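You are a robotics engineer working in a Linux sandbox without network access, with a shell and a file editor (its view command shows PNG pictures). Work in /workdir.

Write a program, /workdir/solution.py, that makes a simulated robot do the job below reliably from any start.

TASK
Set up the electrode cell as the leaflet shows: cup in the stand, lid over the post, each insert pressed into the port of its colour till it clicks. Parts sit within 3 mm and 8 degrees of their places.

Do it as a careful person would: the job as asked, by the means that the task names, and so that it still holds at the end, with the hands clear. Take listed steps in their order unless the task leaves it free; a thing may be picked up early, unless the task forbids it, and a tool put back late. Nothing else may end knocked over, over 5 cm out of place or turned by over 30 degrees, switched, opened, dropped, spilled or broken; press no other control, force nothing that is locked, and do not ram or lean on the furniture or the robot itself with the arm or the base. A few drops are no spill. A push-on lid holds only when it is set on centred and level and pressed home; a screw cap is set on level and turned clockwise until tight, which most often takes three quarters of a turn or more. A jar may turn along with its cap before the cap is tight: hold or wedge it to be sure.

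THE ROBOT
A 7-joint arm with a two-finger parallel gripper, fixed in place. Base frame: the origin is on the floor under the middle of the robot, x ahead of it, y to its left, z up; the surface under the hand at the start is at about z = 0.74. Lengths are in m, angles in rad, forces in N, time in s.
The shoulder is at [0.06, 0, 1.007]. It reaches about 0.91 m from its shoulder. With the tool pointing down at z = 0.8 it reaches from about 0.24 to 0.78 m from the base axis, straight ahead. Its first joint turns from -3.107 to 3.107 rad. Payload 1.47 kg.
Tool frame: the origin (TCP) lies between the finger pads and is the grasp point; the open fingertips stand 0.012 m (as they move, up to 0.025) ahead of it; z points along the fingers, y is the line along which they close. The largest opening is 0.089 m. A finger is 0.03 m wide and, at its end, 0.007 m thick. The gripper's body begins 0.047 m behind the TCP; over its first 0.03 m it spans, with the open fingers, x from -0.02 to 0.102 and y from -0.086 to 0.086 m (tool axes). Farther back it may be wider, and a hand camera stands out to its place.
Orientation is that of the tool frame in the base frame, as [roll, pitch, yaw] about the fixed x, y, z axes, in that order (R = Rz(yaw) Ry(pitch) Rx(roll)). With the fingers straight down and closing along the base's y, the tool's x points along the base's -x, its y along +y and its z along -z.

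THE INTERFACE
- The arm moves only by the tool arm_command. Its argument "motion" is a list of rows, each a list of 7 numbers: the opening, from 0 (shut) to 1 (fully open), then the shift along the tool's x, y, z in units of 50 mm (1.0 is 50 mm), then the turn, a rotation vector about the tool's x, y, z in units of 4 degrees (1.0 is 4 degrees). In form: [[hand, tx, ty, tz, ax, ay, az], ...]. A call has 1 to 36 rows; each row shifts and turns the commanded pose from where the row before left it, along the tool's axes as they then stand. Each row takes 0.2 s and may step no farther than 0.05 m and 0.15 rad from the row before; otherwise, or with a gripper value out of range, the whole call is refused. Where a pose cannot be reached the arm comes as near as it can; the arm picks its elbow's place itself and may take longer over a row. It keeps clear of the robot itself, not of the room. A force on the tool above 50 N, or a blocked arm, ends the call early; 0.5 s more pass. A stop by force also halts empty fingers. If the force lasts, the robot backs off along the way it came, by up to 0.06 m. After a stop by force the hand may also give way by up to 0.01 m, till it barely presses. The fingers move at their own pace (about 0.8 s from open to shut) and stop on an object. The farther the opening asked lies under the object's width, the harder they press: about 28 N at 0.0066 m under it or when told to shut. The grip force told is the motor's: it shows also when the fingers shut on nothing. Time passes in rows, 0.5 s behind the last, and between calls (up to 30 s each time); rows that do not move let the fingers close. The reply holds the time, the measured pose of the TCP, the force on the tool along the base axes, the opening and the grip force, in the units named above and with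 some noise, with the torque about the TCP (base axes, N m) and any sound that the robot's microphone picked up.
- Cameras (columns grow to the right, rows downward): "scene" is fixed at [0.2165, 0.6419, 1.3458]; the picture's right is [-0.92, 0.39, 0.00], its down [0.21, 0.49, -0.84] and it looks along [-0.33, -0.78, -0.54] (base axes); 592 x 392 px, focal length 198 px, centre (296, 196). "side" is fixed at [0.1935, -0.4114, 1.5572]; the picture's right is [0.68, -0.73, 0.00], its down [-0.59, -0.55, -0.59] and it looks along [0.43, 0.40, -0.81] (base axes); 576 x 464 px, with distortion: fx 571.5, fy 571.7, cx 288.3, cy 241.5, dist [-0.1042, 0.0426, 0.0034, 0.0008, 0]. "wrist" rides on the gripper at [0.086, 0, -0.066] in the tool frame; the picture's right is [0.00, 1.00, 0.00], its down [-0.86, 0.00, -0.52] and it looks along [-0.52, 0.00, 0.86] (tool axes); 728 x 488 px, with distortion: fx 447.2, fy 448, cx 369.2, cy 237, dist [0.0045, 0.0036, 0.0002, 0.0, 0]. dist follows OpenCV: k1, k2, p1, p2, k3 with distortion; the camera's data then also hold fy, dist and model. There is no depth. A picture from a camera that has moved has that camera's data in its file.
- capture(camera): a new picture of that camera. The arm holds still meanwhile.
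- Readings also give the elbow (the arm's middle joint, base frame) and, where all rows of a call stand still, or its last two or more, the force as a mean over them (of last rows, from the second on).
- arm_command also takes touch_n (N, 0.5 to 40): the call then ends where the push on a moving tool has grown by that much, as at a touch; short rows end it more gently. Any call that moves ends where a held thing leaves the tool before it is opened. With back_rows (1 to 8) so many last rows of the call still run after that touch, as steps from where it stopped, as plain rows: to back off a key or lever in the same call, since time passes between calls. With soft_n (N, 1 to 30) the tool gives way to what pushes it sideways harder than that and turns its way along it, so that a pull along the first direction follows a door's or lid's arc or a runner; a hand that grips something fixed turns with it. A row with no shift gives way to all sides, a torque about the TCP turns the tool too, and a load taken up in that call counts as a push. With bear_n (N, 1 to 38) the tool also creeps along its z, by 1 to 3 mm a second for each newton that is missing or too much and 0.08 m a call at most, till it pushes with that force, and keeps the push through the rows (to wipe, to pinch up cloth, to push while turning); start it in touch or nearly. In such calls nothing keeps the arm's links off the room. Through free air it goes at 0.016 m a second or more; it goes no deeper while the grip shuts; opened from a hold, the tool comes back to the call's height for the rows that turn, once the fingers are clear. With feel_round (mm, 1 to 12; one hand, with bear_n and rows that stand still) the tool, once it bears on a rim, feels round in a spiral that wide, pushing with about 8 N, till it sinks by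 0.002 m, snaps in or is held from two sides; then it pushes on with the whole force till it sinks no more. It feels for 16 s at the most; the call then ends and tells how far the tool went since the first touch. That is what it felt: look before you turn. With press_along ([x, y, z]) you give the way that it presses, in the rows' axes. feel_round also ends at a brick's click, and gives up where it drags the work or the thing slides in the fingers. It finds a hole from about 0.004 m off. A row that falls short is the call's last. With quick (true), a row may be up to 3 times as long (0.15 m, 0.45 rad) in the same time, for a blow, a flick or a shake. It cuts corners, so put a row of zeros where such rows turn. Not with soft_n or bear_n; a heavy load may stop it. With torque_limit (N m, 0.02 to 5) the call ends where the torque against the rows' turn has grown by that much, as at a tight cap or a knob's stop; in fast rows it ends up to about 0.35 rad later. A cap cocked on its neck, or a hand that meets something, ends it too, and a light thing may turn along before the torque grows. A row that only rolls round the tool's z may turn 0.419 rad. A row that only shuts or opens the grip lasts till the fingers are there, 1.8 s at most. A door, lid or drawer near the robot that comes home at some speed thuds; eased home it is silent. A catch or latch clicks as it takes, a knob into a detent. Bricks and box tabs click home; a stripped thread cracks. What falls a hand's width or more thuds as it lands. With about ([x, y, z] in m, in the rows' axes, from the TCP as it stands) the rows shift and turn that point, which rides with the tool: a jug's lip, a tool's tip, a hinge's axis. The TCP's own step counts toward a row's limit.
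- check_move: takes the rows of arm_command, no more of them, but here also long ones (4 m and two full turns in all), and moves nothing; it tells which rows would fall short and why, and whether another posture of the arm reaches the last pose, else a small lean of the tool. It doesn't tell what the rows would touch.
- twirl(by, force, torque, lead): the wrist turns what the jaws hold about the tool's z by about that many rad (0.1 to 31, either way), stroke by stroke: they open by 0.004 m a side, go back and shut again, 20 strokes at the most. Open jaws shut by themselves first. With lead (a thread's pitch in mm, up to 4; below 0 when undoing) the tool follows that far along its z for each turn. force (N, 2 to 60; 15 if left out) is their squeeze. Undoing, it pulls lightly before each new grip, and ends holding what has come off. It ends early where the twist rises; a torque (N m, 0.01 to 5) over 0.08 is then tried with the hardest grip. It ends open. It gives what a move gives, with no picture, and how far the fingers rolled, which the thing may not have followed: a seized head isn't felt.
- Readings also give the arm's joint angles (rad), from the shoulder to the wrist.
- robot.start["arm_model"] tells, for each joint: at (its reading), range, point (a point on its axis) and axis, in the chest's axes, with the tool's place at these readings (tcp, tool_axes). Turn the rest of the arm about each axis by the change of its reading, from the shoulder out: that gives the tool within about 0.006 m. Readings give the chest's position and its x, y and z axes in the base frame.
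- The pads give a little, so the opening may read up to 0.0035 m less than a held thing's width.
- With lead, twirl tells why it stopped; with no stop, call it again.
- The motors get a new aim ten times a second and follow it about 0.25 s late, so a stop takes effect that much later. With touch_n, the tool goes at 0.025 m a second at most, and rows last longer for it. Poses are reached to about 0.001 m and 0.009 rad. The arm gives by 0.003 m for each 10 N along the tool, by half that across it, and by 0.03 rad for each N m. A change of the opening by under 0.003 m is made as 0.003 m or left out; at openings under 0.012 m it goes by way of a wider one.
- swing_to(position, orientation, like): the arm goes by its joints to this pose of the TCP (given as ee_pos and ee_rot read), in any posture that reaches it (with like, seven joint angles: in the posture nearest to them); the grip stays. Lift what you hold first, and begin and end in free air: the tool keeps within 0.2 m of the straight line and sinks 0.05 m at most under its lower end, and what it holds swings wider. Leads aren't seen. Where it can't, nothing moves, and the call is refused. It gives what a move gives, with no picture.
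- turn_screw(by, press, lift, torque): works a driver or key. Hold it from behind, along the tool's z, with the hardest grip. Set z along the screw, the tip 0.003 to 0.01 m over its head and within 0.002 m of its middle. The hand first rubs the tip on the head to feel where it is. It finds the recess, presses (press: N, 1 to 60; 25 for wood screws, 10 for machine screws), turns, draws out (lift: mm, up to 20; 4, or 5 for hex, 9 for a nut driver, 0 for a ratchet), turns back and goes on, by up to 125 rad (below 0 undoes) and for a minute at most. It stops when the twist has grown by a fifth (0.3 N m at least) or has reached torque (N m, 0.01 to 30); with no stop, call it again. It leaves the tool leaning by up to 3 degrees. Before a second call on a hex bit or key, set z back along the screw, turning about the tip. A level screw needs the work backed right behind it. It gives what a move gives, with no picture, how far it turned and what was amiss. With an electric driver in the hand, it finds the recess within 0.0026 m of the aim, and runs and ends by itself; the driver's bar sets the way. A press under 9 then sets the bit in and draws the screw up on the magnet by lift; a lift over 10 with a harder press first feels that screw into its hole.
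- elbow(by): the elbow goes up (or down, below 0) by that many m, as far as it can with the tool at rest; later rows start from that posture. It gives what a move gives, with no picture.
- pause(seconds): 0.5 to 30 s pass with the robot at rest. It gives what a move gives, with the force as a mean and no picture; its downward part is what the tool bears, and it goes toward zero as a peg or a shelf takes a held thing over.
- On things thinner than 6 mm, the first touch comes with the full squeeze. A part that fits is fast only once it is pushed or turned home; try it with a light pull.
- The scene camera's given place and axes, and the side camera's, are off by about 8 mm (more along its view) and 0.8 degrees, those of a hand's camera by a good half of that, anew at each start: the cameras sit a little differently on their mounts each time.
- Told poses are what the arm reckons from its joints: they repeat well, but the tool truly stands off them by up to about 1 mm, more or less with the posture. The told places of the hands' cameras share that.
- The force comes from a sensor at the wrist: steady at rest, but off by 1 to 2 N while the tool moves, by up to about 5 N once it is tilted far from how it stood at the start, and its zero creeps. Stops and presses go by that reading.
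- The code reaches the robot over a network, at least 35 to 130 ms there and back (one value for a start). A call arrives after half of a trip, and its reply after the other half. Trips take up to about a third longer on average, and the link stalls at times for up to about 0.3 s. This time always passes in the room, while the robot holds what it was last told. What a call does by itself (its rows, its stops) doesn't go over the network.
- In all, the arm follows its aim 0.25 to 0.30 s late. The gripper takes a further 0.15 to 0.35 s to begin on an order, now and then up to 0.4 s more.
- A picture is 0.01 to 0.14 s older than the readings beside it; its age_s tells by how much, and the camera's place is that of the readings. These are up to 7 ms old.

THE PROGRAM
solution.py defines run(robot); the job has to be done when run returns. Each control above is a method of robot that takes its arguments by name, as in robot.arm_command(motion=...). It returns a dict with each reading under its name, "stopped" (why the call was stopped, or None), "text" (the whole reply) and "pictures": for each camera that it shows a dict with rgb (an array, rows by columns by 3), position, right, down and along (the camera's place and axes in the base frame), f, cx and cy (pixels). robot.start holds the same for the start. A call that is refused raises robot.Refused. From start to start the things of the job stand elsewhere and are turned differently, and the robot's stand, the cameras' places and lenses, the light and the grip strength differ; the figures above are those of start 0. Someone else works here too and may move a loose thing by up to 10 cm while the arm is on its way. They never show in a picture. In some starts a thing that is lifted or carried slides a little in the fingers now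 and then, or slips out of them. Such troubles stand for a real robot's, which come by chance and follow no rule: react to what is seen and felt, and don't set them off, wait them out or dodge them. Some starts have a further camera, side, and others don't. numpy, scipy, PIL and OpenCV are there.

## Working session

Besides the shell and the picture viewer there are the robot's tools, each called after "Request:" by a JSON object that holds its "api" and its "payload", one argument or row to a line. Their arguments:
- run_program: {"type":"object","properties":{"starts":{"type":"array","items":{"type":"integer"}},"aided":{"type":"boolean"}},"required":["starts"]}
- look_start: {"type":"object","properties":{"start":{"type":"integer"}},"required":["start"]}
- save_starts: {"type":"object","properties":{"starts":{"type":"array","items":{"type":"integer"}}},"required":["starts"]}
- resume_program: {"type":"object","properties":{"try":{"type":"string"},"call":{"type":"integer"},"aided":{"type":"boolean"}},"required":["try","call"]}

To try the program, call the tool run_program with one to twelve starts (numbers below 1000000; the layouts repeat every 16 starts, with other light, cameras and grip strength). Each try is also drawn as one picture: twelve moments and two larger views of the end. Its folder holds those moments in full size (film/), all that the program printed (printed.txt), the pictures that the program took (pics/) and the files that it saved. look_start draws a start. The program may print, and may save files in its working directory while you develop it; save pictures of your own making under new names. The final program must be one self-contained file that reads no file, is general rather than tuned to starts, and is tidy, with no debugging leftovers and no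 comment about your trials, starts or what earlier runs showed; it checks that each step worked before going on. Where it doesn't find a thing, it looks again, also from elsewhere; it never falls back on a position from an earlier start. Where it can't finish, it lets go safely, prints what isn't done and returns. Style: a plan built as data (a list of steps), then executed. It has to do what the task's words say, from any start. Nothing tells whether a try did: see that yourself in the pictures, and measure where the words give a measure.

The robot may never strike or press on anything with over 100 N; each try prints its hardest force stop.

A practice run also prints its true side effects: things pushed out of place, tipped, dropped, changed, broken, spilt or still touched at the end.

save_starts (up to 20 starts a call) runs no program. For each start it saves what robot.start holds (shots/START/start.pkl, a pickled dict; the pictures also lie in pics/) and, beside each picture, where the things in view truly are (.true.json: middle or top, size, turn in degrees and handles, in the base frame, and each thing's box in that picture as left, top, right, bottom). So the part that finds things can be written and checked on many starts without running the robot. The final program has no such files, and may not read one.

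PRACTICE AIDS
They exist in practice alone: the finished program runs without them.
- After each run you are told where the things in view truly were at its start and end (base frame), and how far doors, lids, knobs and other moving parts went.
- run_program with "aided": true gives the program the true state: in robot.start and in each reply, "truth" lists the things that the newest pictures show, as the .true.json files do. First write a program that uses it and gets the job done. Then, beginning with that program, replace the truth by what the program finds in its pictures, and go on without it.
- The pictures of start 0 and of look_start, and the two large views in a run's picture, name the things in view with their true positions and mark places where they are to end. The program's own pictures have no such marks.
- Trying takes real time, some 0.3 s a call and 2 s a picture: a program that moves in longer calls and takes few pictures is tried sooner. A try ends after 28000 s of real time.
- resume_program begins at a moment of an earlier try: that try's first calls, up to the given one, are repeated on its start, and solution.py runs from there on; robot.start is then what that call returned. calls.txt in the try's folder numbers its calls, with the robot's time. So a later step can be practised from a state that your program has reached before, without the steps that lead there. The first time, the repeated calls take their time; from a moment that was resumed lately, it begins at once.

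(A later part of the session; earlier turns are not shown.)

```bash
cd /workdir; ls; ls runs | tail -30; wc -l src/*.py; cat src/1_geometry.py
```

```text
__pycache__
dev
old
pics
runs
shots
solution.py
src
start0
002_start0
003_start0
004_start0
005_start0
006_start0
007_start1
007_start12
007_start2
007_start3
  158 src/1_geometry.py
  392 src/2_vision.py
  169 src/3_arm.py
  459 src/4_job.py
   48 src/9_dev.py
 1226 total
"""Sets up the electrode cell: cup in the stand, lid over the post, five inserts in their ports.

All seeing is done with the wrist camera: outlines of the known parts are fitted to the edges
in its pictures. Poses are 4x4 matrices in the base frame; lengths are in m.
"""
import copy
import itertools
from collections import namedtuple
from functools import partial

import cv2
import numpy as np
from scipy.spatial.transform import Rotation

# ---------------------------------------------------------------- the parts

BENCH_Z = 0.74
BOARD_HEIGHT = 0.008

# Stand: origin in the middle of the ring's floor, y toward the post.
PLATE_HALF, PLATE_SHIFT, PLATE_HEIGHT = 0.0597, 0.005, 0.022
RING_OUTER, RING_INNER, RING_HEIGHT = 0.035, 0.0286, 0.0205
POST_OFFSET, POST_RADIUS, POST_HEIGHT = 0.043, 0.0038, 0.092

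# Cup: origin in the middle of the rim.
CUP_RADIUS, CUP_BORE, CUP_HEIGHT = 0.0276, 0.0249, 0.070

# Lid: origin on the top face amid the ports, y toward the hole for the post.
LID_RADIUS, TAB_RADIUS, LID_HEIGHT, LID_FLANGE = 0.029, 0.011, 0.019, 0.0118
PORT_CIRCLE, PORT_RADIUS = 0.0155, 0.0083

# Inserts: origin under the head, where it rests on the rack or the lid.
HEAD_RADIUS = 0.0064
RACK_HEIGHT = 0.0755
Insert = namedtuple("Insert", "head stem stem_radius pin port_angle port_bore hue")
INSERTS = {
    "black": Insert(0.016, 0.016, 0.0042, 0.000, 270, 0.0056, None),
    "yellow": Insert(0.030, 0.064, 0.0025, 0.009, 342, 0.0042, 50),
    "red": Insert(0.044, 0.060, 0.0028, 0.009, 198, 0.0046, 0),
    "blue": Insert(0.058, 0.060, 0.0028, 0.009, 54, 0.0046, 224),
    "green": Insert(0.072, 0.060, 0.0028, 0.009, 126, 0.0048, 135),
}
COLOURS = [name for name, part in INSERTS.items() if part.hue is not None]

# ---------------------------------------------------------------- geometry

X, Y, UP = np.eye(3)


class Trouble(Exception):
    """A step did not go as it should."""


def unit(v):
    return v / (np.linalg.norm(v, axis=-1, keepdims=True) + 1e-12)


def wrap(angle):
    return (angle + np.pi) % (2 * np.pi) - np.pi


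def turn(vector):
    return cv2.Rodrigues(np.asarray(vector, float))[0]


def turn_vector(rotation):
    return Rotation.from_matrix(rotation).as_rotvec()


def turn_onto(a, b):
    """The least rotation that takes direction a to direction b."""
    axis = np.cross(a, b)
    return turn(unit(axis) * np.arctan2(np.linalg.norm(axis), a @ b))


def pose(place=(0, 0, 0), rotation=None):
    out = np.eye(4)
    out[:3, 3] = place
    if rotation is not None:
        out[:3, :3] = rotation
    return out


def inverse(frame):
    return pose(-frame[:3, 3] @ frame[:3, :3], frame[:3, :3].T)


def carry(frame, points):
    return np.asarray(points) @ frame[:3, :3].T + frame[:3, 3]


def shifted(frame, by):
    return pose(frame[:3, 3] + by, frame[:3, :3])


def nudged(frame, change):
    """The frame shifted by change[:3] and turned about its origin by change[3:]."""
    return pose(frame[:3, 3] + change[:3], turn(change[3:]) @ frame[:3, :3])


def distance(a, b):
    return float(np.linalg.norm(a[:3, 3] - b[:3, 3]))


def angle_between(a, b):
    return float(np.linalg.norm(turn_vector(a[:3, :3].T @ b[:3, :3])))


def tilt(frame):
    return float(np.arccos(np.clip(frame[2, 2], -1, 1)))


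def heading(frame):
    """The turn about the vertical, read from the frame's y axis."""
    return float(np.arctan2(-frame[0, 1], frame[1, 1]))


def spun(angle):
    return pose(rotation=turn(angle * UP))


def turned_about(frame, point, vector):
    """The frame turned about a point, by a rotation vector."""
    return pose(point, turn(vector)) @ shifted(frame, -np.asarray(point))


def spoke(angle):
    angle = np.asarray(angle, float)
    return np.stack([np.cos(angle), np.sin(angle), np.zeros_like(angle)], -1)


def box(xs, ys, zs):
    return np.array(list(itertools.product(xs, ys, zs)))


def rod(radius, low, high, centre=(0, 0, 0)):
    """Points on a cylinder along z."""
    rim = radius * spoke(np.linspace(0, 2 * np.pi, 8 + int(600 * radius), endpoint=False)) + centre
    return np.vstack([rim + z * UP for z in np.linspace(low, high, 2 + int((high - low) / 0.012))])


def port(colour):
    return pose(PORT_CIRCLE * spoke(np.radians(INSERTS[colour].port_angle)))


def fingertip(opening):
    """How far the fingertips stand ahead of the TCP; they swing on 55 mm links."""
    return np.sqrt(0.055 ** 2 - (opening / 2 - 0.009) ** 2) - 0.030


def finger_boxes(opening):
    """The fingers' pads, backs and knuckles as boxes in the tool frame: (x, y, z) ranges."""
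    tip, inner = fingertip(opening), opening / 2
    parts = [(0.0155, 0.007, tip - 0.014, tip), (0.0155, 0.012, tip - 0.040, tip - 0.014),
             (0.0185, 0.024, tip - 0.060, tip - 0.036)]
    return [((-half, half), tuple(sorted((side * inner, side * (inner + thick)))), (back, front))
            for side in (-1, 1) for half, thick, back, front in parts]
```

```bash
cd /workdir; cat src/2_vision.py
```

```text
# ---------------------------------------------------------------- pictures

class Mount:
    """Where the wrist camera truly sits, relative to its told pose."""

    def __init__(self):
        self.offset = np.eye(4)


class View:
    """One wrist picture with its camera model and a mask of the pixels that nothing hides."""

    def __init__(self, picture, mount, tool, opening):
        rgb = picture["rgb"].astype(np.float32)
        grey = np.median(rgb[: rgb.shape[0] * 2 // 3: 4, ::4].reshape(-1, 3), axis=0)
        self.image = cv2.GaussianBlur(rgb * (grey.mean() / np.maximum(grey, 1)).astype(np.float32), (0, 0), 0.7)
        left, _, right = np.linalg.svd(np.column_stack([picture[k] for k in ("right", "down", "along")]))
        self.told = pose(picture["position"], left @ right)
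        self.focal = np.array([picture["f"], picture.get("fy", picture["f"])])
        self.centre = np.array([picture["cx"], picture["cy"]]) - 0.5
        self.lens = np.array(picture.get("dist", np.zeros(5)), float)
        self.mount, self.tool, self.brightness = mount, tool, grey.mean()
        self.clear = np.zeros(rgb.shape[:2], np.uint8)
        self.clear[3:-3, 3:-3] = 1
        for ranges in finger_boxes(opening):
            self.hide(carry(tool, box(*ranges)))

    @property
    def camera(self):
        return self.told @ self.mount.offset

    def project(self, points, camera=None):
        q = carry(inverse(self.camera if camera is None else camera), points)
        depth = np.maximum(q[..., 2], 0.01)
        x, y = np.clip(q[..., 0] / depth, -3, 3), np.clip(q[..., 1] / depth, -3, 3)
        k1, k2, p1, p2, k3 = self.lens
        r2 = x * x + y * y
        gain = 1 + r2 * (k1 + r2 * (k2 + r2 * k3))
        bent = np.stack([x * gain + 2 * p1 * x * y + p2 * (r2 + 2 * x * x),
                         y * gain + 2 * p2 * x * y + p1 * (r2 + 2 * y * y)], -1)
        return bent * self.focal + self.centre

    def on_plane(self, pixels, z):
        """Where the rays of these pixels meet the level plane at height z."""
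        flat = (np.asarray(pixels, float).reshape(-1, 1, 2) - self.centre) / self.focal
        flat = cv2.undistortPoints(flat, np.eye(3), self.lens).reshape(-1, 2)
        rays = np.column_stack([flat, np.ones(len(flat))]) @ self.camera[:3, :3].T
        eye = self.camera[:3, 3]
        return eye + rays * ((z - eye[2]) / np.minimum(rays[:, 2:], -0.05))

    def scale_at(self, point):
        """Pixels per metre at this point."""
        return self.focal[0] / max(carry(inverse(self.camera), point)[2], 0.01)

    def hide(self, points):
        """Marks the outline of this convex body as hiding what lies behind it."""
        hull = cv2.convexHull(np.round(self.project(points)).astype(np.int32))
        cv2.fillConvexPoly(self.clear, hull, 0)
        cv2.polylines(self.clear, [hull], True, 0, 3)

    def behind(self, bodies):
        """The same picture without what these convex bodies hide."""
        view = copy.copy(self)
        view.clear = self.clear.copy()
        for points in bodies:
            view.hide(points)
        return view

    def sees(self, pixels):
        height, width = self.clear.shape
        return self.clear[np.clip(np.round(pixels[..., 1]), 0, height - 1).astype(int),
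                          np.clip(np.round(pixels[..., 0]), 0, width - 1).astype(int)] > 0

    def sample(self, pixels):
        return cv2.remap(self.image, pixels.astype(np.float32), None, cv2.INTER_CUBIC,
                         borderMode=cv2.BORDER_REPLICATE)

    def plan(self, z, cell):
        """The picture's brightness redrawn from straight above at height z, with each cell's place."""
        height, width = self.clear.shape
        corners = self.on_plane(box((0, width), (0, height), (0,))[:, :2], z)
        eye = self.camera[:3, 3]
        low, high = np.maximum(corners.min(0), eye - 0.55), np.minimum(corners.max(0), eye + 0.55)
        xs, ys = np.meshgrid(np.arange(low[0], high[0], cell), np.arange(low[1], high[1], cell))
        places = np.dstack([xs, ys, np.full_like(xs, z)])
        pixels = self.project(places)
        return self.sample(pixels).mean(2), self.sees(pixels), places

    def blobs(self, colour):
        """The pixels of each patch of an insert's colour."""
        hue, saturation, value = cv2.split(cv2.cvtColor(self.image, cv2.COLOR_RGB2HSV))
        if colour == "black":
            around = cv2.morphologyEx(value, cv2.MORPH_CLOSE, np.ones((45, 45), np.uint8))
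            mask = (value < np.maximum(0.55 * self.brightness, 0.38 * around)) & (saturation * value < 25)
        else:
            off = np.abs((hue - INSERTS[colour].hue + 180) % 360 - 180)
            spread = {"yellow": 14, "red": 20, "blue": 14, "green": 35}[colour]
            mask = (off < spread) & (saturation > (0.33 if colour == "yellow" else 0.2)) & (saturation * value > 18)
        count, labels, stats, _ = cv2.connectedComponentsWithStats((mask & (self.clear > 0)).astype(np.uint8))
        return [np.argwhere(labels[top:top + rows, left:left + columns] == i)[:, ::-1] + (left, top)
                for i, (left, top, columns, rows, area) in enumerate(stats) if i and area >= 25]


# ---------------------------------------------------------------- outlines
# An outline gives, for an eye in the part's frame, rows of: a point on a visible edge, the
# direction across the edge, the direction along it, and how the colour changes across it.

BRIGHTER, DARKER, EITHER = np.ones(3), -np.ones(3), np.zeros(3)


def edge(points, across, along, change):
    return np.hstack(np.broadcast_arrays(points, across, along, change))


def circle(centre, radius, change, count=36, arc=(0, 360)):
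    out = spoke(np.radians(arc[0] + (np.arange(count) + 0.5) / count * (arc[1] - arc[0])))
    return edge(centre + radius * out, out, np.cross(UP, out), change)


def segment(start, end, across, change, count):
    points = np.linspace(start, end, count)
    return edge(points, across, unit(points[-1] - points[0]), change)


def facing(rows, eye):
    """How squarely each edge's wall faces the eye, from -1 to 1."""
    return (unit(eye - rows[:, :3]) * rows[:, 3:6]).sum(1)


def flanks(centre, radius, low, high, eye, change, count):
    """The two side edges of a cylinder along z."""
    toward = (eye - centre)[:2]
    half = np.arccos(min(radius / (np.linalg.norm(toward) + 1e-9), 1.0))
    outs = spoke(np.arctan2(toward[1], toward[0]) + np.array([half, -half]))
    rows = np.vstack([segment(centre + radius * out + low * UP, centre + radius * out + high * UP, out, change, count)
                      for out in outs])
    return rows if np.linalg.norm(toward) > 3 * radius else rows[:0]


def crossing(rows, eye, z):
    """How far from the z axis the line of sight of each edge point passes height z."""
    rays = rows[:, :3] - eye
    return np.linalg.norm((eye + rays * ((z - eye[2]) / rays[:, 2:3]))[:, :2], axis=1)


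def lid_outline(eye, filled=()):
    slant = np.degrees(np.arcsin((LID_RADIUS - TAB_RADIUS) / POST_OFFSET))
    rows = [circle(0 * UP, LID_RADIUS, DARKER, 60, (180 - slant, 360 + slant)),
            circle(POST_OFFSET * Y, TAB_RADIUS, DARKER, 18, (slant, 180 - slant))]
    for out in spoke(np.radians([slant, 180 - slant])):
        rows.append(segment(LID_RADIUS * out, POST_OFFSET * Y + TAB_RADIUS * out, out, DARKER, 14))
    for colour, part in INSERTS.items():
        rows.append(circle(port(colour)[:3, 3], PORT_RADIUS, BRIGHTER))
        if colour not in filled:
            rows.append(circle(port(colour)[:3, 3], part.port_bore, DARKER, 12))
    return np.vstack(rows)


def cup_outline(eye):
    return np.vstack([circle(0 * UP, CUP_RADIUS, DARKER, 72), circle(0 * UP, CUP_BORE, BRIGHTER, 72)])


def plate_outline(eye):
    rows = []
    for out in spoke(np.arange(4) * np.pi / 2):
        middle, half = PLATE_SHIFT * Y + PLATE_HALF * out - 0.001 * UP, 0.05 * np.cross(UP, out)
        side = segment(middle - half, middle + half, out, DARKER, 24)
        near = facing(side, eye) > 0.15
        side[near, 2] = 0.001 - PLATE_HEIGHT
        rows.append(side[near | (facing(side, eye) < 0)])
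    return np.vstack(rows)


def stand_outline(eye, empty=True):
    top, foot = circle(RING_HEIGHT * UP, RING_OUTER, BRIGHTER, 60), circle(0 * UP, RING_OUTER, BRIGHTER, 60)
    rows = [plate_outline(eye), top[facing(top, eye) < 0], foot[facing(foot, eye) > 0.05],
            flanks(POST_OFFSET * Y, POST_RADIUS, 0.03, POST_HEIGHT - 0.005, eye, EITHER, 24)]
    if empty:
        lip = circle((RING_HEIGHT - 0.001) * UP, RING_INNER, DARKER, 60)
        floor = circle(0 * UP, RING_INNER, DARKER, 60)
        rows += [lip[crossing(lip, eye, 0) < RING_INNER - 0.002],
                 floor[crossing(floor, eye, RING_HEIGHT) < RING_INNER - 0.002]]
    return np.vstack(rows)


def paler(colour):
    """The change of colour on leaving an insert's head."""
    if INSERTS[colour].hue is None:
        return BRIGHTER
    rgb = cv2.cvtColor(np.float32([[[INSERTS[colour].hue, 1, 1]]]), cv2.COLOR_HSV2RGB)[0, 0]
    return rgb.mean() - rgb


def head_outline(colour, eye):
    head, change = INSERTS[colour].head - 0.0005, paler(colour)
    foot, top = circle(0 * UP, HEAD_RADIUS, change), circle(head * UP, HEAD_RADIUS, change)
    sign = np.sign(eye[2] - head / 2)
    return np.vstack([flanks(0 * UP, HEAD_RADIUS, 0.001, head - 0.001, eye, change, 20),
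                      foot[sign * facing(foot, eye) > 0.03], top[sign * facing(top, eye) < -0.03]])


def insert_outline(colour, eye):
    part = INSERTS[colour]
    tip = circle((0.001 - part.stem) * UP, part.stem_radius, EITHER, 24)
    stem = flanks(0 * UP, part.stem_radius, 0.002 - part.stem, -0.008, eye, EITHER, 14)
    return np.vstack([head_outline(colour, eye), stem, tip[facing(tip, eye) > 0.1]])


# ---------------------------------------------------------------- fitting outlines to edges

def find_edges(view, outline, frame, reach):
    """Looks across each visible edge point, reach pixels each way, for the picture's own edge."""
    rows = outline(carry(inverse(frame), view.camera[:3, 3]))
    pixels = view.project(carry(frame, rows[:, :3]))
    visible = view.sees(pixels)
    rows, pixels = rows[visible], pixels[visible]
    if not len(rows):
        return np.zeros((0, 3)), np.zeros((0, 2)), np.zeros((0, 2)), np.zeros(0, bool)
    along = view.project(carry(frame, rows[:, :3] + 1e-4 * rows[:, 6:9])) - pixels
    across = view.project(carry(frame, rows[:, :3] + 1e-4 * rows[:, 3:6])) - pixels
    normal = unit(along[:, ::-1] * (1, -1))
    normal *= np.where((normal * across).sum(1, keepdims=True) < 0, -1, 1)
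    steps = np.arange(-reach - 1, reach + 1.01, 0.5)
    profile = view.sample(pixels[:, None] + steps[:, None] * normal[:, None])
    slope, steps = profile[:, 2:] - profile[:, :-2], steps[1:-1]
    strength = np.linalg.norm(slope, axis=2) * ((slope * rows[:, None, 9:]).sum(2) >= 0)
    before, here, after = strength[:, :-2], strength[:, 1:-1], strength[:, 2:]
    peaks = np.where((here >= before) & (here >= after), here, 0)
    best = np.argmax(np.sqrt(peaks) * np.exp(-0.5 * (steps[1:-1] / (1.3 * reach)) ** 2), axis=1)
    before, here, after, peak = (a[np.arange(len(rows)), best] for a in (before, here, after, peaks))
    offset = steps[1:-1][best] + 0.25 * np.clip((before - after) / np.minimum(before - 2 * here + after, -1e-6), -1, 1)
    return rows[:, :3], pixels + offset[:, None] * normal, normal, peak > 7


def robust_solve(misfit, start, spread, noise, rounds=4):
    """Gauss-Newton with Cauchy weights and a Gaussian prior about zero."""
    value = start.copy()
    for _ in range(rounds):
        errors = misfit(value)
        slopes = np.column_stack([(misfit(value + 1e-5 * step) - errors) / 1e-5 for step in np.eye(len(value))])
        weighted = slopes.T / (1 + (errors / noise) ** 2) / noise ** 2
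        value -= np.linalg.solve(weighted @ slopes + np.diag(spread ** -2.0), weighted @ errors + value / spread ** 2)
    return value


FREE = np.array([0.02, 0.02, 0.02, 0.5, 0.5, 0.5])
UPRIGHT = np.array([0.02, 0.02, 0.002, 1e-4, 1e-4, 0.5])
ROUND = np.array([0.02, 0.02, 0.01, 0.3, 0.3, 1e-4])
STANDING = np.array([0.01, 0.01, 0.0005, 0.003, 0.003, 1e-4])
MOUNT_SPREAD = np.array([0.008, 0.008, 0.008, 0.015, 0.015, 0.015])
Sighting = namedtuple("Sighting", "frame support count")


def fit(views, outline, guess, spread, reaches=(6, 3, 2), mount=None):
    """Fits a part's pose to its edges; support is the share of its outline that lies on edges.

    spread tells how far the pose may stray from the guess, along and about the guess's own
    axes. With a mount given, the camera's place on the hand is fitted too.
    """
    spread = np.concatenate([spread, MOUNT_SPREAD]) if mount else np.asarray(spread, float)
    value, offset = np.zeros(len(spread)), views[0].mount.offset

    def unpack(v):
        return guess @ nudged(np.eye(4), v[:6]), offset @ nudged(np.eye(4), v[6:]) if mount else offset

    def misfit(v):
        frame, seat = unpack(v)
        return np.concatenate([((view.project(carry(frame, points), view.told @ seat) - pixels) * normal).sum(1)[ok]
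                               for view, (points, pixels, normal, ok) in zip(views, edges)])

    for reach in reaches:
        edges = [find_edges(view, outline, unpack(value)[0], reach) for view in views]
        value = robust_solve(misfit, value, spread, max(0.4, reach / 4))
        if mount:
            mount.offset = unpack(value)[1]
    count = sum(len(ok) for *_, ok in edges)
    return Sighting(unpack(value)[0], float((np.abs(misfit(value)) < 0.9).sum() / max(count, 1)), count)


# ---------------------------------------------------------------- finding the parts

def best_of(sightings, support, count):
    good = [s for s in sightings if s.support >= support and s.count >= count]
    return max(good, key=lambda s: s.support * np.sqrt(s.count), default=None)


def peaks_of(score, places, number, apart):
    """The places of the highest scores, at least apart cells from each other."""
    score, out = score.copy(), []
    for _ in range(number):
        _, _, _, (column, row) = cv2.minMaxLoc(score)
        out.append(places[row, column])
        cv2.circle(score, (column, row), apart, float(score.min()), -1)
    return out


def find_lid(view, z):
    """Finds the lid, top face about at height z, by the pattern of its coloured rings."""
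    rings = []
    for colour in COLOURS:
        for pixels in view.blobs(colour):
            places = view.on_plane(pixels, z)
            middle = (places.min(0) + places.max(0)) / 2
            if 0.5 < np.linalg.norm(places - middle, axis=1).max() / PORT_RADIUS < 1.8:
                rings.append((colour, middle))
    sightings = []
    for (first, a), (second, b) in itertools.combinations(rings, 2):
        side = port(second)[:3, 3] - port(first)[:3, 3]
        if first == second or not 0.65 < np.linalg.norm(b - a) / np.linalg.norm(side) < 1.45:
            continue
        if any(np.linalg.norm(s.frame[:3, 3] - a) < 0.03 and s.support > 0.7 for s in sightings):
            continue
        rotation = turn_onto(unit(side), unit(b - a))
        guess = pose((a + b) / 2 - rotation @ (port(first)[:3, 3] + side / 2), rotation)
        matched = [(port(c)[:3, 3], p) for c, p in rings if np.linalg.norm((guess @ port(c))[:3, 3] - p) < 0.009]
        if len(matched) < 3:
            continue
        points, pixels = np.array([m[0] for m in matched]), view.project(np.array([m[1] for m in matched]))
        change = robust_solve(lambda v: (view.project(carry(nudged(guess, v), points)) - pixels).ravel(),
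                              np.zeros(6), np.array([0.02, 0.02, 0.01, 0.2, 0.2, 0.5]), 1.0, 8)
        sightings.append(fit([view], lid_outline, nudged(guess, change), FREE, (5, 4, 3, 2)))
    return best_of([s for s in sightings if tilt(s.frame) < 0.6 and abs(s.frame[2, 3] - z) < 0.04], 0.6, 150)


def find_cup(view, z):
    """Finds the cup, rim about at height z, by its rim: a thin bright ring."""
    cell = 0.001
    grey, seen, places = view.plan(z, cell)
    ridge = cv2.morphologyEx(grey, cv2.MORPH_TOPHAT, cv2.getStructuringElement(cv2.MORPH_ELLIPSE, (7, 7)))
    ridge = np.minimum(ridge, 25) * seen
    rim, scores = (CUP_RADIUS + CUP_BORE) / 2 / cell * spoke(np.linspace(0, 2 * np.pi, 200)), []
    for stretch, way in [(0, X), *itertools.product((-0.14, 0.14), spoke(np.arange(4) * np.pi / 4))]:
        points = np.round(rim + stretch * np.outer(rim @ way, way) + 40).astype(int)
        ring = np.zeros((81, 81), np.float32)
        ring[points[:, 1], points[:, 0]] = 1
        kernel = (cv2.GaussianBlur(ring, (0, 0), 0.8) - cv2.GaussianBlur(ring, (0, 0), 5)) / ring.sum()
        scores.append(cv2.filter2D(ridge, -1, kernel))
    sightings = []
    for place in peaks_of(np.max(scores, axis=0), places, 3, 20):
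        for slope in [0 * X, *(0.2 * spoke(np.arange(4) * np.pi / 2))]:
            sightings.append(fit([view], cup_outline, pose(place, turn(slope)), ROUND, (6, 4, 3, 2)))
            if sightings[-1].support > 0.85:
                break
    return best_of([s for s in sightings if tilt(s.frame) < 0.6 and abs(s.frame[2, 3] - z) < 0.03], 0.7, 90)


def find_stand(view, floor, outline):
    """Finds the stand by its dark ring, then its turn by the plate and the post."""
    cell = 0.002
    grey, seen, places = view.plan(floor + RING_HEIGHT * 0.8, cell)
    grey = np.where(seen, grey, np.median(grey[seen]))
    radius = np.hypot(*np.mgrid[-28:29, -28:29]) * cell
    ring, around = (radius > RING_INNER) & (radius < RING_OUTER), (radius > 0.041) & (radius < 0.052)
    score = cv2.filter2D(grey, -1, (around / around.sum() - ring / ring.sum()).astype(np.float32))
    sightings = []
    for place in peaks_of(score, places, 3, 20):
        trials = [fit([view], outline, pose((*place[:2], floor), turn(angle * UP)), UPRIGHT, (8,))
                  for angle in np.arange(16) * np.pi / 8]
        for trial in sorted(trials, key=lambda s: -s.support)[:4]:
            sightings.append(fit([view], outline, trial.frame, UPRIGHT))
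        if best_of(sightings, 0.7, 150):
            break
    return best_of(sightings, 0.55, 130)


def find_standing(view, z, colour):
    """Finds an insert that stands upright with the foot of its head at height z."""
    sightings = []
    for pixels in view.blobs(colour):
        middle = view.on_plane(pixels.mean(0), z + INSERTS[colour].head / 2)[0]
        area = len(pixels) / view.scale_at(middle) ** 2
        if HEAD_RADIUS ** 2 < area < 3 * HEAD_RADIUS * (INSERTS[colour].head + 0.02):
            sightings.append(fit([view], partial(head_outline, colour), pose((*middle[:2], z)), STANDING, (8, 5, 3, 2)))
    return best_of(sightings, 0.65, 50)


def calibrate(views, lids):
    """Fits the camera's place on the hand so that all these views show one and the same lid."""
    mount, marks = views[0].mount, np.array([port(colour)[:3, 3] for colour in INSERTS] + [POST_OFFSET * Y])
    pixels = [view.project(carry(lid, marks)) for view, lid in zip(views, lids)]

    def misfit(v):
        points, seat = carry(nudged(lids[-1], v[:6]), marks), mount.offset @ nudged(np.eye(4), v[6:])
        return np.concatenate([(view.project(points, view.told @ seat) - seen).ravel()
                               for view, seen in zip(views, pixels)])

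    value = np.zeros(12)
    for noise in (20, 5, 1):
        value = robust_solve(misfit, value, np.concatenate([FREE, MOUNT_SPREAD]), noise)
    mount.offset = mount.offset @ nudged(np.eye(4), value[6:])
    return fit(views, lid_outline, nudged(lids[-1], value[:6]), FREE, (3, 2), mount)
```

```bash
cd /workdir; cat src/3_arm.py; cat src/9_dev.py; cat dev/build.sh
```

```text
# ---------------------------------------------------------------- the arm

FULL_OPENING = 0.0888
UPPER_ARM, FOREARM, FOREARM_SKEW = 0.2977, 0.3512, 0.2225
WRIST_BACK, WRIST_ASIDE = 0.247, 0.076


def hand_axes(yaw, lean=0.0):
    """Fingers down, the camera's side toward yaw, the fingertips leaning that way by lean."""
    return turn(yaw * UP) @ turn(-lean * Y) @ np.diag([1.0, -1.0, -1.0])


def hand_boxes(opening):
    """The whole hand as boxes in the tool frame: fingers, their links, the body and the camera."""
    inner, back = opening / 2, fingertip(opening) - 0.05
    links = [((-0.02, 0.02), span, (-0.05, back)) for span in ((-inner - 0.042, -inner), (inner, inner + 0.042))]
    body, camera = ((-0.04, 0.04), (-0.086, 0.086), (-0.2, -0.047)), ((0, 0.104), (-0.045, 0.045), (-0.2, -0.047))
    return np.array(finger_boxes(opening) + links + [body, camera])


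def clearance(tool, boxes, points):
    """The least distance from the hand to any of these points."""
    if not len(points):
        return 1.0
    local = carry(inverse(tool), points)[:, None]
    outside = np.maximum(boxes[:, :, 0] - local, local - boxes[:, :, 1])
    return float((np.linalg.norm(np.maximum(outside, 0), axis=2) + np.minimum(outside.max(2), 0)).min())


def lowest(tool, boxes):
    """The height of the hand's lowest corner."""
    return float(tool[2, 3] + (boxes * tool[2, :3, None]).min(2).sum(1).min())


class Arm:
    """Moves the tool to poses in the base frame and keeps the latest readings."""

    def __init__(self, robot):
        self.robot, self.reading, self.mount = robot, robot.start, Mount()
        self.shoulder = np.add(robot.start["chest position"], robot.start["arm_model"]["point"][0])
        self.aim, self.hand, self.clicks = self.tool, self.opening / FULL_OPENING, 0
        self.camera_seat = inverse(self.tool) @ self.view_in(robot.start).told

    @property
    def tool(self):
        return pose(self.reading["ee_pos"], Rotation.from_euler("xyz", self.reading["ee_rot"]).as_matrix())

    @property
    def opening(self):
        return self.reading["grip_width"]

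    @property
    def force(self):
        return np.array(self.reading.get("mean force", self.reading["force"]), float)

    def view_in(self, reply):
        return View(reply["pictures"]["wrist"], self.mount, self.tool, self.opening)

    def look(self):
        return self.view_in(self.robot.capture(camera="wrist"))

    def bearing(self, point):
        return float(np.arctan2(*(point - self.shoulder)[1::-1]))

    def posture(self, tool):
        """With the elbow up: how much farther the arm could stretch, and the last joint's angle."""
        along = tool[:3, 2]
        flange = tool[:3, 3] - WRIST_BACK * along - self.shoulder
        forearm = flange
        for _ in range(2):
            aside = unit(forearm - (forearm @ along) * along)
            wrist = flange - WRIST_ASIDE * aside
            span = np.linalg.norm(wrist)
            cosine = (span ** 2 + FOREARM ** 2 - UPPER_ARM ** 2) / (2 * span * FOREARM)
            dip = np.arccos(np.clip(cosine, -1, 1)) - FOREARM_SKEW
            forearm = turn(dip * unit(np.cross(UP, wrist))) @ wrist
        return UPPER_ARM + FOREARM - span, np.arctan2(np.cross(aside, tool[:3, 0]) @ along, aside @ tool[:3, 0])

    def strain(self, tool):
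        """0 for an easy pose, rising toward the limits of stretch and roll, 1 or more beyond them."""
        spare, roll = self.posture(tool)
        return max((0.03 - spare) / 0.024, (abs(roll) - 2.3) / 0.5, 0.0)

    def within_reach(self, tool, pivot):
        """The pose, tipped toward the robot about the pivot as far as the arm's reach asks."""
        axis = spoke(self.bearing(pivot) - np.pi / 2)
        options = [turned_about(tool, pivot, tip * axis) for tip in np.arange(0, 0.7, 0.04)]
        return next((option for option in options if self.posture(option)[0] > 0.015), options[-1])

    def viewpoint(self, point, yaw, lean, range_):
        """The tool pose that shows the point in mid-picture; yaw is counted from straight outward."""
        axes = hand_axes(self.bearing(point) + yaw, lean)
        focus = carry(self.camera_seat, np.array([0, -0.08, 1]) * range_)
        return self.within_reach(pose(point - axes @ focus, axes), point)

    def rows_to(self, target, step):
        """Rows along the straight line, turning the way round that the last joint allows."""
        start = self.aim
        roll_now = self.reading["joint angles"][6]
        roll_then = np.clip(self.posture(target)[1] + wrap(roll_now - self.posture(start)[1]) / 2, -np.pi, np.pi)
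        wanted = roll_now - roll_then + self.bearing(target[:3, 3]) - self.bearing(start[:3, 3])
        yaw = wanted + wrap(heading(target) - heading(start) - wanted)
        rest = turn_vector(start[:3, :3].T @ turn(-yaw * UP) @ target[:3, :3])
        shift = target[:3, 3] - start[:3, 3]
        count = max(1, int(np.ceil(max(np.linalg.norm(shift) / step, (abs(yaw) + np.linalg.norm(rest)) / 0.13))))
        axes = [turn(yaw * UP * i / count) @ start[:3, :3] @ turn(rest * i / count) for i in range(count + 1)]
        return [[self.hand, *(shift @ a / count / 0.05), *(turn_vector(a.T @ b) / np.radians(4))]
                for a, b in zip(axes, axes[1:])]

    def still(self, count):
        return [[self.hand, 0, 0, 0, 0, 0, 0]] * count

    def send(self, rows, **options):
        """Runs the rows; tells why they were stopped, if they were."""
        for first in range(0, len(rows), 36):
            motion = [[float(v) for v in row] for row in rows[first:first + 36]]
            self.reading = self.robot.arm_command(motion=motion, **options)
            self.clicks += any(sound in str(self.reading.get("heard")) for sound in ("snap", "click"))
            if self.reading["stopped"] or "out of reach" in self.reading["text"]:
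                self.aim = self.tool
                return self.reading["stopped"] or "out of reach"
        return None

    def move(self, target, step=0.04, **options):
        """Moves in a straight line; tells why it did not arrive, if it did not."""
        stop = self.send(self.rows_to(target, step) + self.still(2), **options)
        if stop is None:
            self.aim = target
        return stop

    def go(self, target, step=0.04):
        """Moves through free air and corrects what is left; it is trouble not to arrive."""
        for _ in range(3):
            stop = self.move(target, step)
            if stop and "reach" not in stop:
                raise Trouble(f"the hand was stopped on its way: {stop}")
            if distance(self.tool, target) < 0.0015 and angle_between(self.tool, target) < 0.012:
                return
            self.aim = self.tool
        if distance(self.tool, target) > 0.004 or angle_between(self.tool, target) > 0.03:
            raise Trouble("the hand did not get to its place")

    def feel_to(self, target, force, step=0.004):
        """Moves slowly; tells whether it met something on the way."""
        start = self.aim
        stop = self.move(target, step, touch_n=force)
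        if stop and "as was asked" not in stop:
            raise Trouble(f"the hand was stopped on its way: {stop}")
        if stop and angle_between(start, target) < 0.002:
            way = unit(target[:3, 3] - start[:3, 3])
            self.aim = shifted(start, way * ((self.tool[:3, 3] - start[:3, 3]) @ way))
        return stop is not None

    def press(self, rest, force, depth):
        """Pushes straight down in small steps, without side load, till a click, that force or that depth."""
        start, clicks = self.tool, self.clicks
        for _ in range(40):
            load, drift = self.force - rest, self.tool[:3, 3] - start[:3, 3]
            if self.clicks > clicks or load[2] > force or -drift[2] > depth:
                return
            aside = (0.0002 * load - 0.4 * drift) * (1, 1, 0)
            if self.move(shifted(self.aim, aside - 0.001 * UP)):
                return

    def grip(self, opening):
        self.hand = float(np.clip(opening / FULL_OPENING, 0, 1))
        self.send(self.still(3))


# ---- dev only
import pickle as _pickle
_LOG = []
_N = [0]
_OUT = []
def _fmt(a):
    if isinstance(a, Sighting):
        f = a.frame
        return f"[{f[0,3]*1000:.1f} {f[1,3]*1000:.1f} {f[2,3]*1000:.1f}] h{np.degrees(heading(f)):.1f} z[{f[0,2]:.3f} {f[1,2]:.3f}] s{a.support:.2f}/{a.count}"
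    if isinstance(a, np.ndarray) and a.shape == (4, 4): return _fmt(Sighting(a, 0, 0))[:-8]
    if isinstance(a, (np.ndarray, tuple)): return "(" + " ".join(f"{x:.2f}" if abs(x) > .05 else f"{x:.3f}" for x in a) + ")"
    if isinstance(a, float): return f"{a:.3f}"
    return str(a)
def note(*a): _OUT.append(f"#{_N[0]} " + " ".join(_fmt(x) for x in a))
_print = print
def print(*a):
    _OUT.append(f"#{_N[0]} >>> " + " ".join(map(str, a)))
    if not str(a[0]).startswith("done"): _print(f"#{_N[0]}", *a)
_KNOWN = ('stopped', 'text', 't', 'ee_pos', 'ee_rot', 'force', 'torque', 'grip_width', 'finger_force', 'joint angles', 'elbow', "joints allow a turn about the tool's z of", 'chest position', 'chest axes', 'truth', 'pictures', 'stops so far', 'mean force', 'taken')
class _Spy:
    def __init__(s, robot): s._r = robot; s.start = robot.start; s.Refused = robot.Refused; s.last = robot.start; s.mount = None
    def __getattr__(s, name):
        f = getattr(s._r, name)
        def call(**kw):
            r = f(**kw); _N[0] += 1
            _LOG.append((name, kw, {k: v for k, v in r.items() if k != 'pictures'}))
            if name == 'capture':
                d = dict(r["pictures"][kw['camera']]); d.update(ee_pos=s.last['ee_pos'], ee_rot=s.last['ee_rot'], grip_width=s.last['grip_width'], mount=_JOB[0].arm.mount.offset, truth=r.get('truth'),
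                    job={k: copy.deepcopy(v) for k, v in vars(_JOB[0]).items() if k != 'arm' and isinstance(v, (dict, list, set, str, np.ndarray, type(None)))})
                d['rgb'] = cv2.imencode('.png', d['rgb'])[1]
                _pickle.dump(d, open(f"v{_N[0]:03d}.pkl", "wb"))
            elif 'ee_pos' in r:
                s.last = r
                extra = {k: str(v)[:70] for k, v in r.items() if k not in _KNOWN}
                _OUT.append(f"  .{_N[0]} t{r['t']} {name[:5]} {len(kw.get('motion', []))} {[f'{k}={v}' for k, v in kw.items() if k != 'motion'] or ''} p{r['ee_pos']} F{r.get('mean force', r['force'])} w{r['grip_width']} g{r['finger_force']} j7 {r['joint angles'][6]} {extra or ''}")
            return r
        return call
_JOB = []
_init = Job.__init__
def _init2(self, robot): _JOB.append(self); _init(self, robot)
Job.__init__ = _init2
_run = run
def run(robot):
    try: _run(_Spy(robot))
    finally:
        _pickle.dump(_LOG, open("log.pkl", "wb")); open("notes.txt", "w").write("\n".join(_OUT) + "\n")
cd /workdir; cat src/[1-9]_*.py > solution.py; python3 -m py_compile solution.py
```

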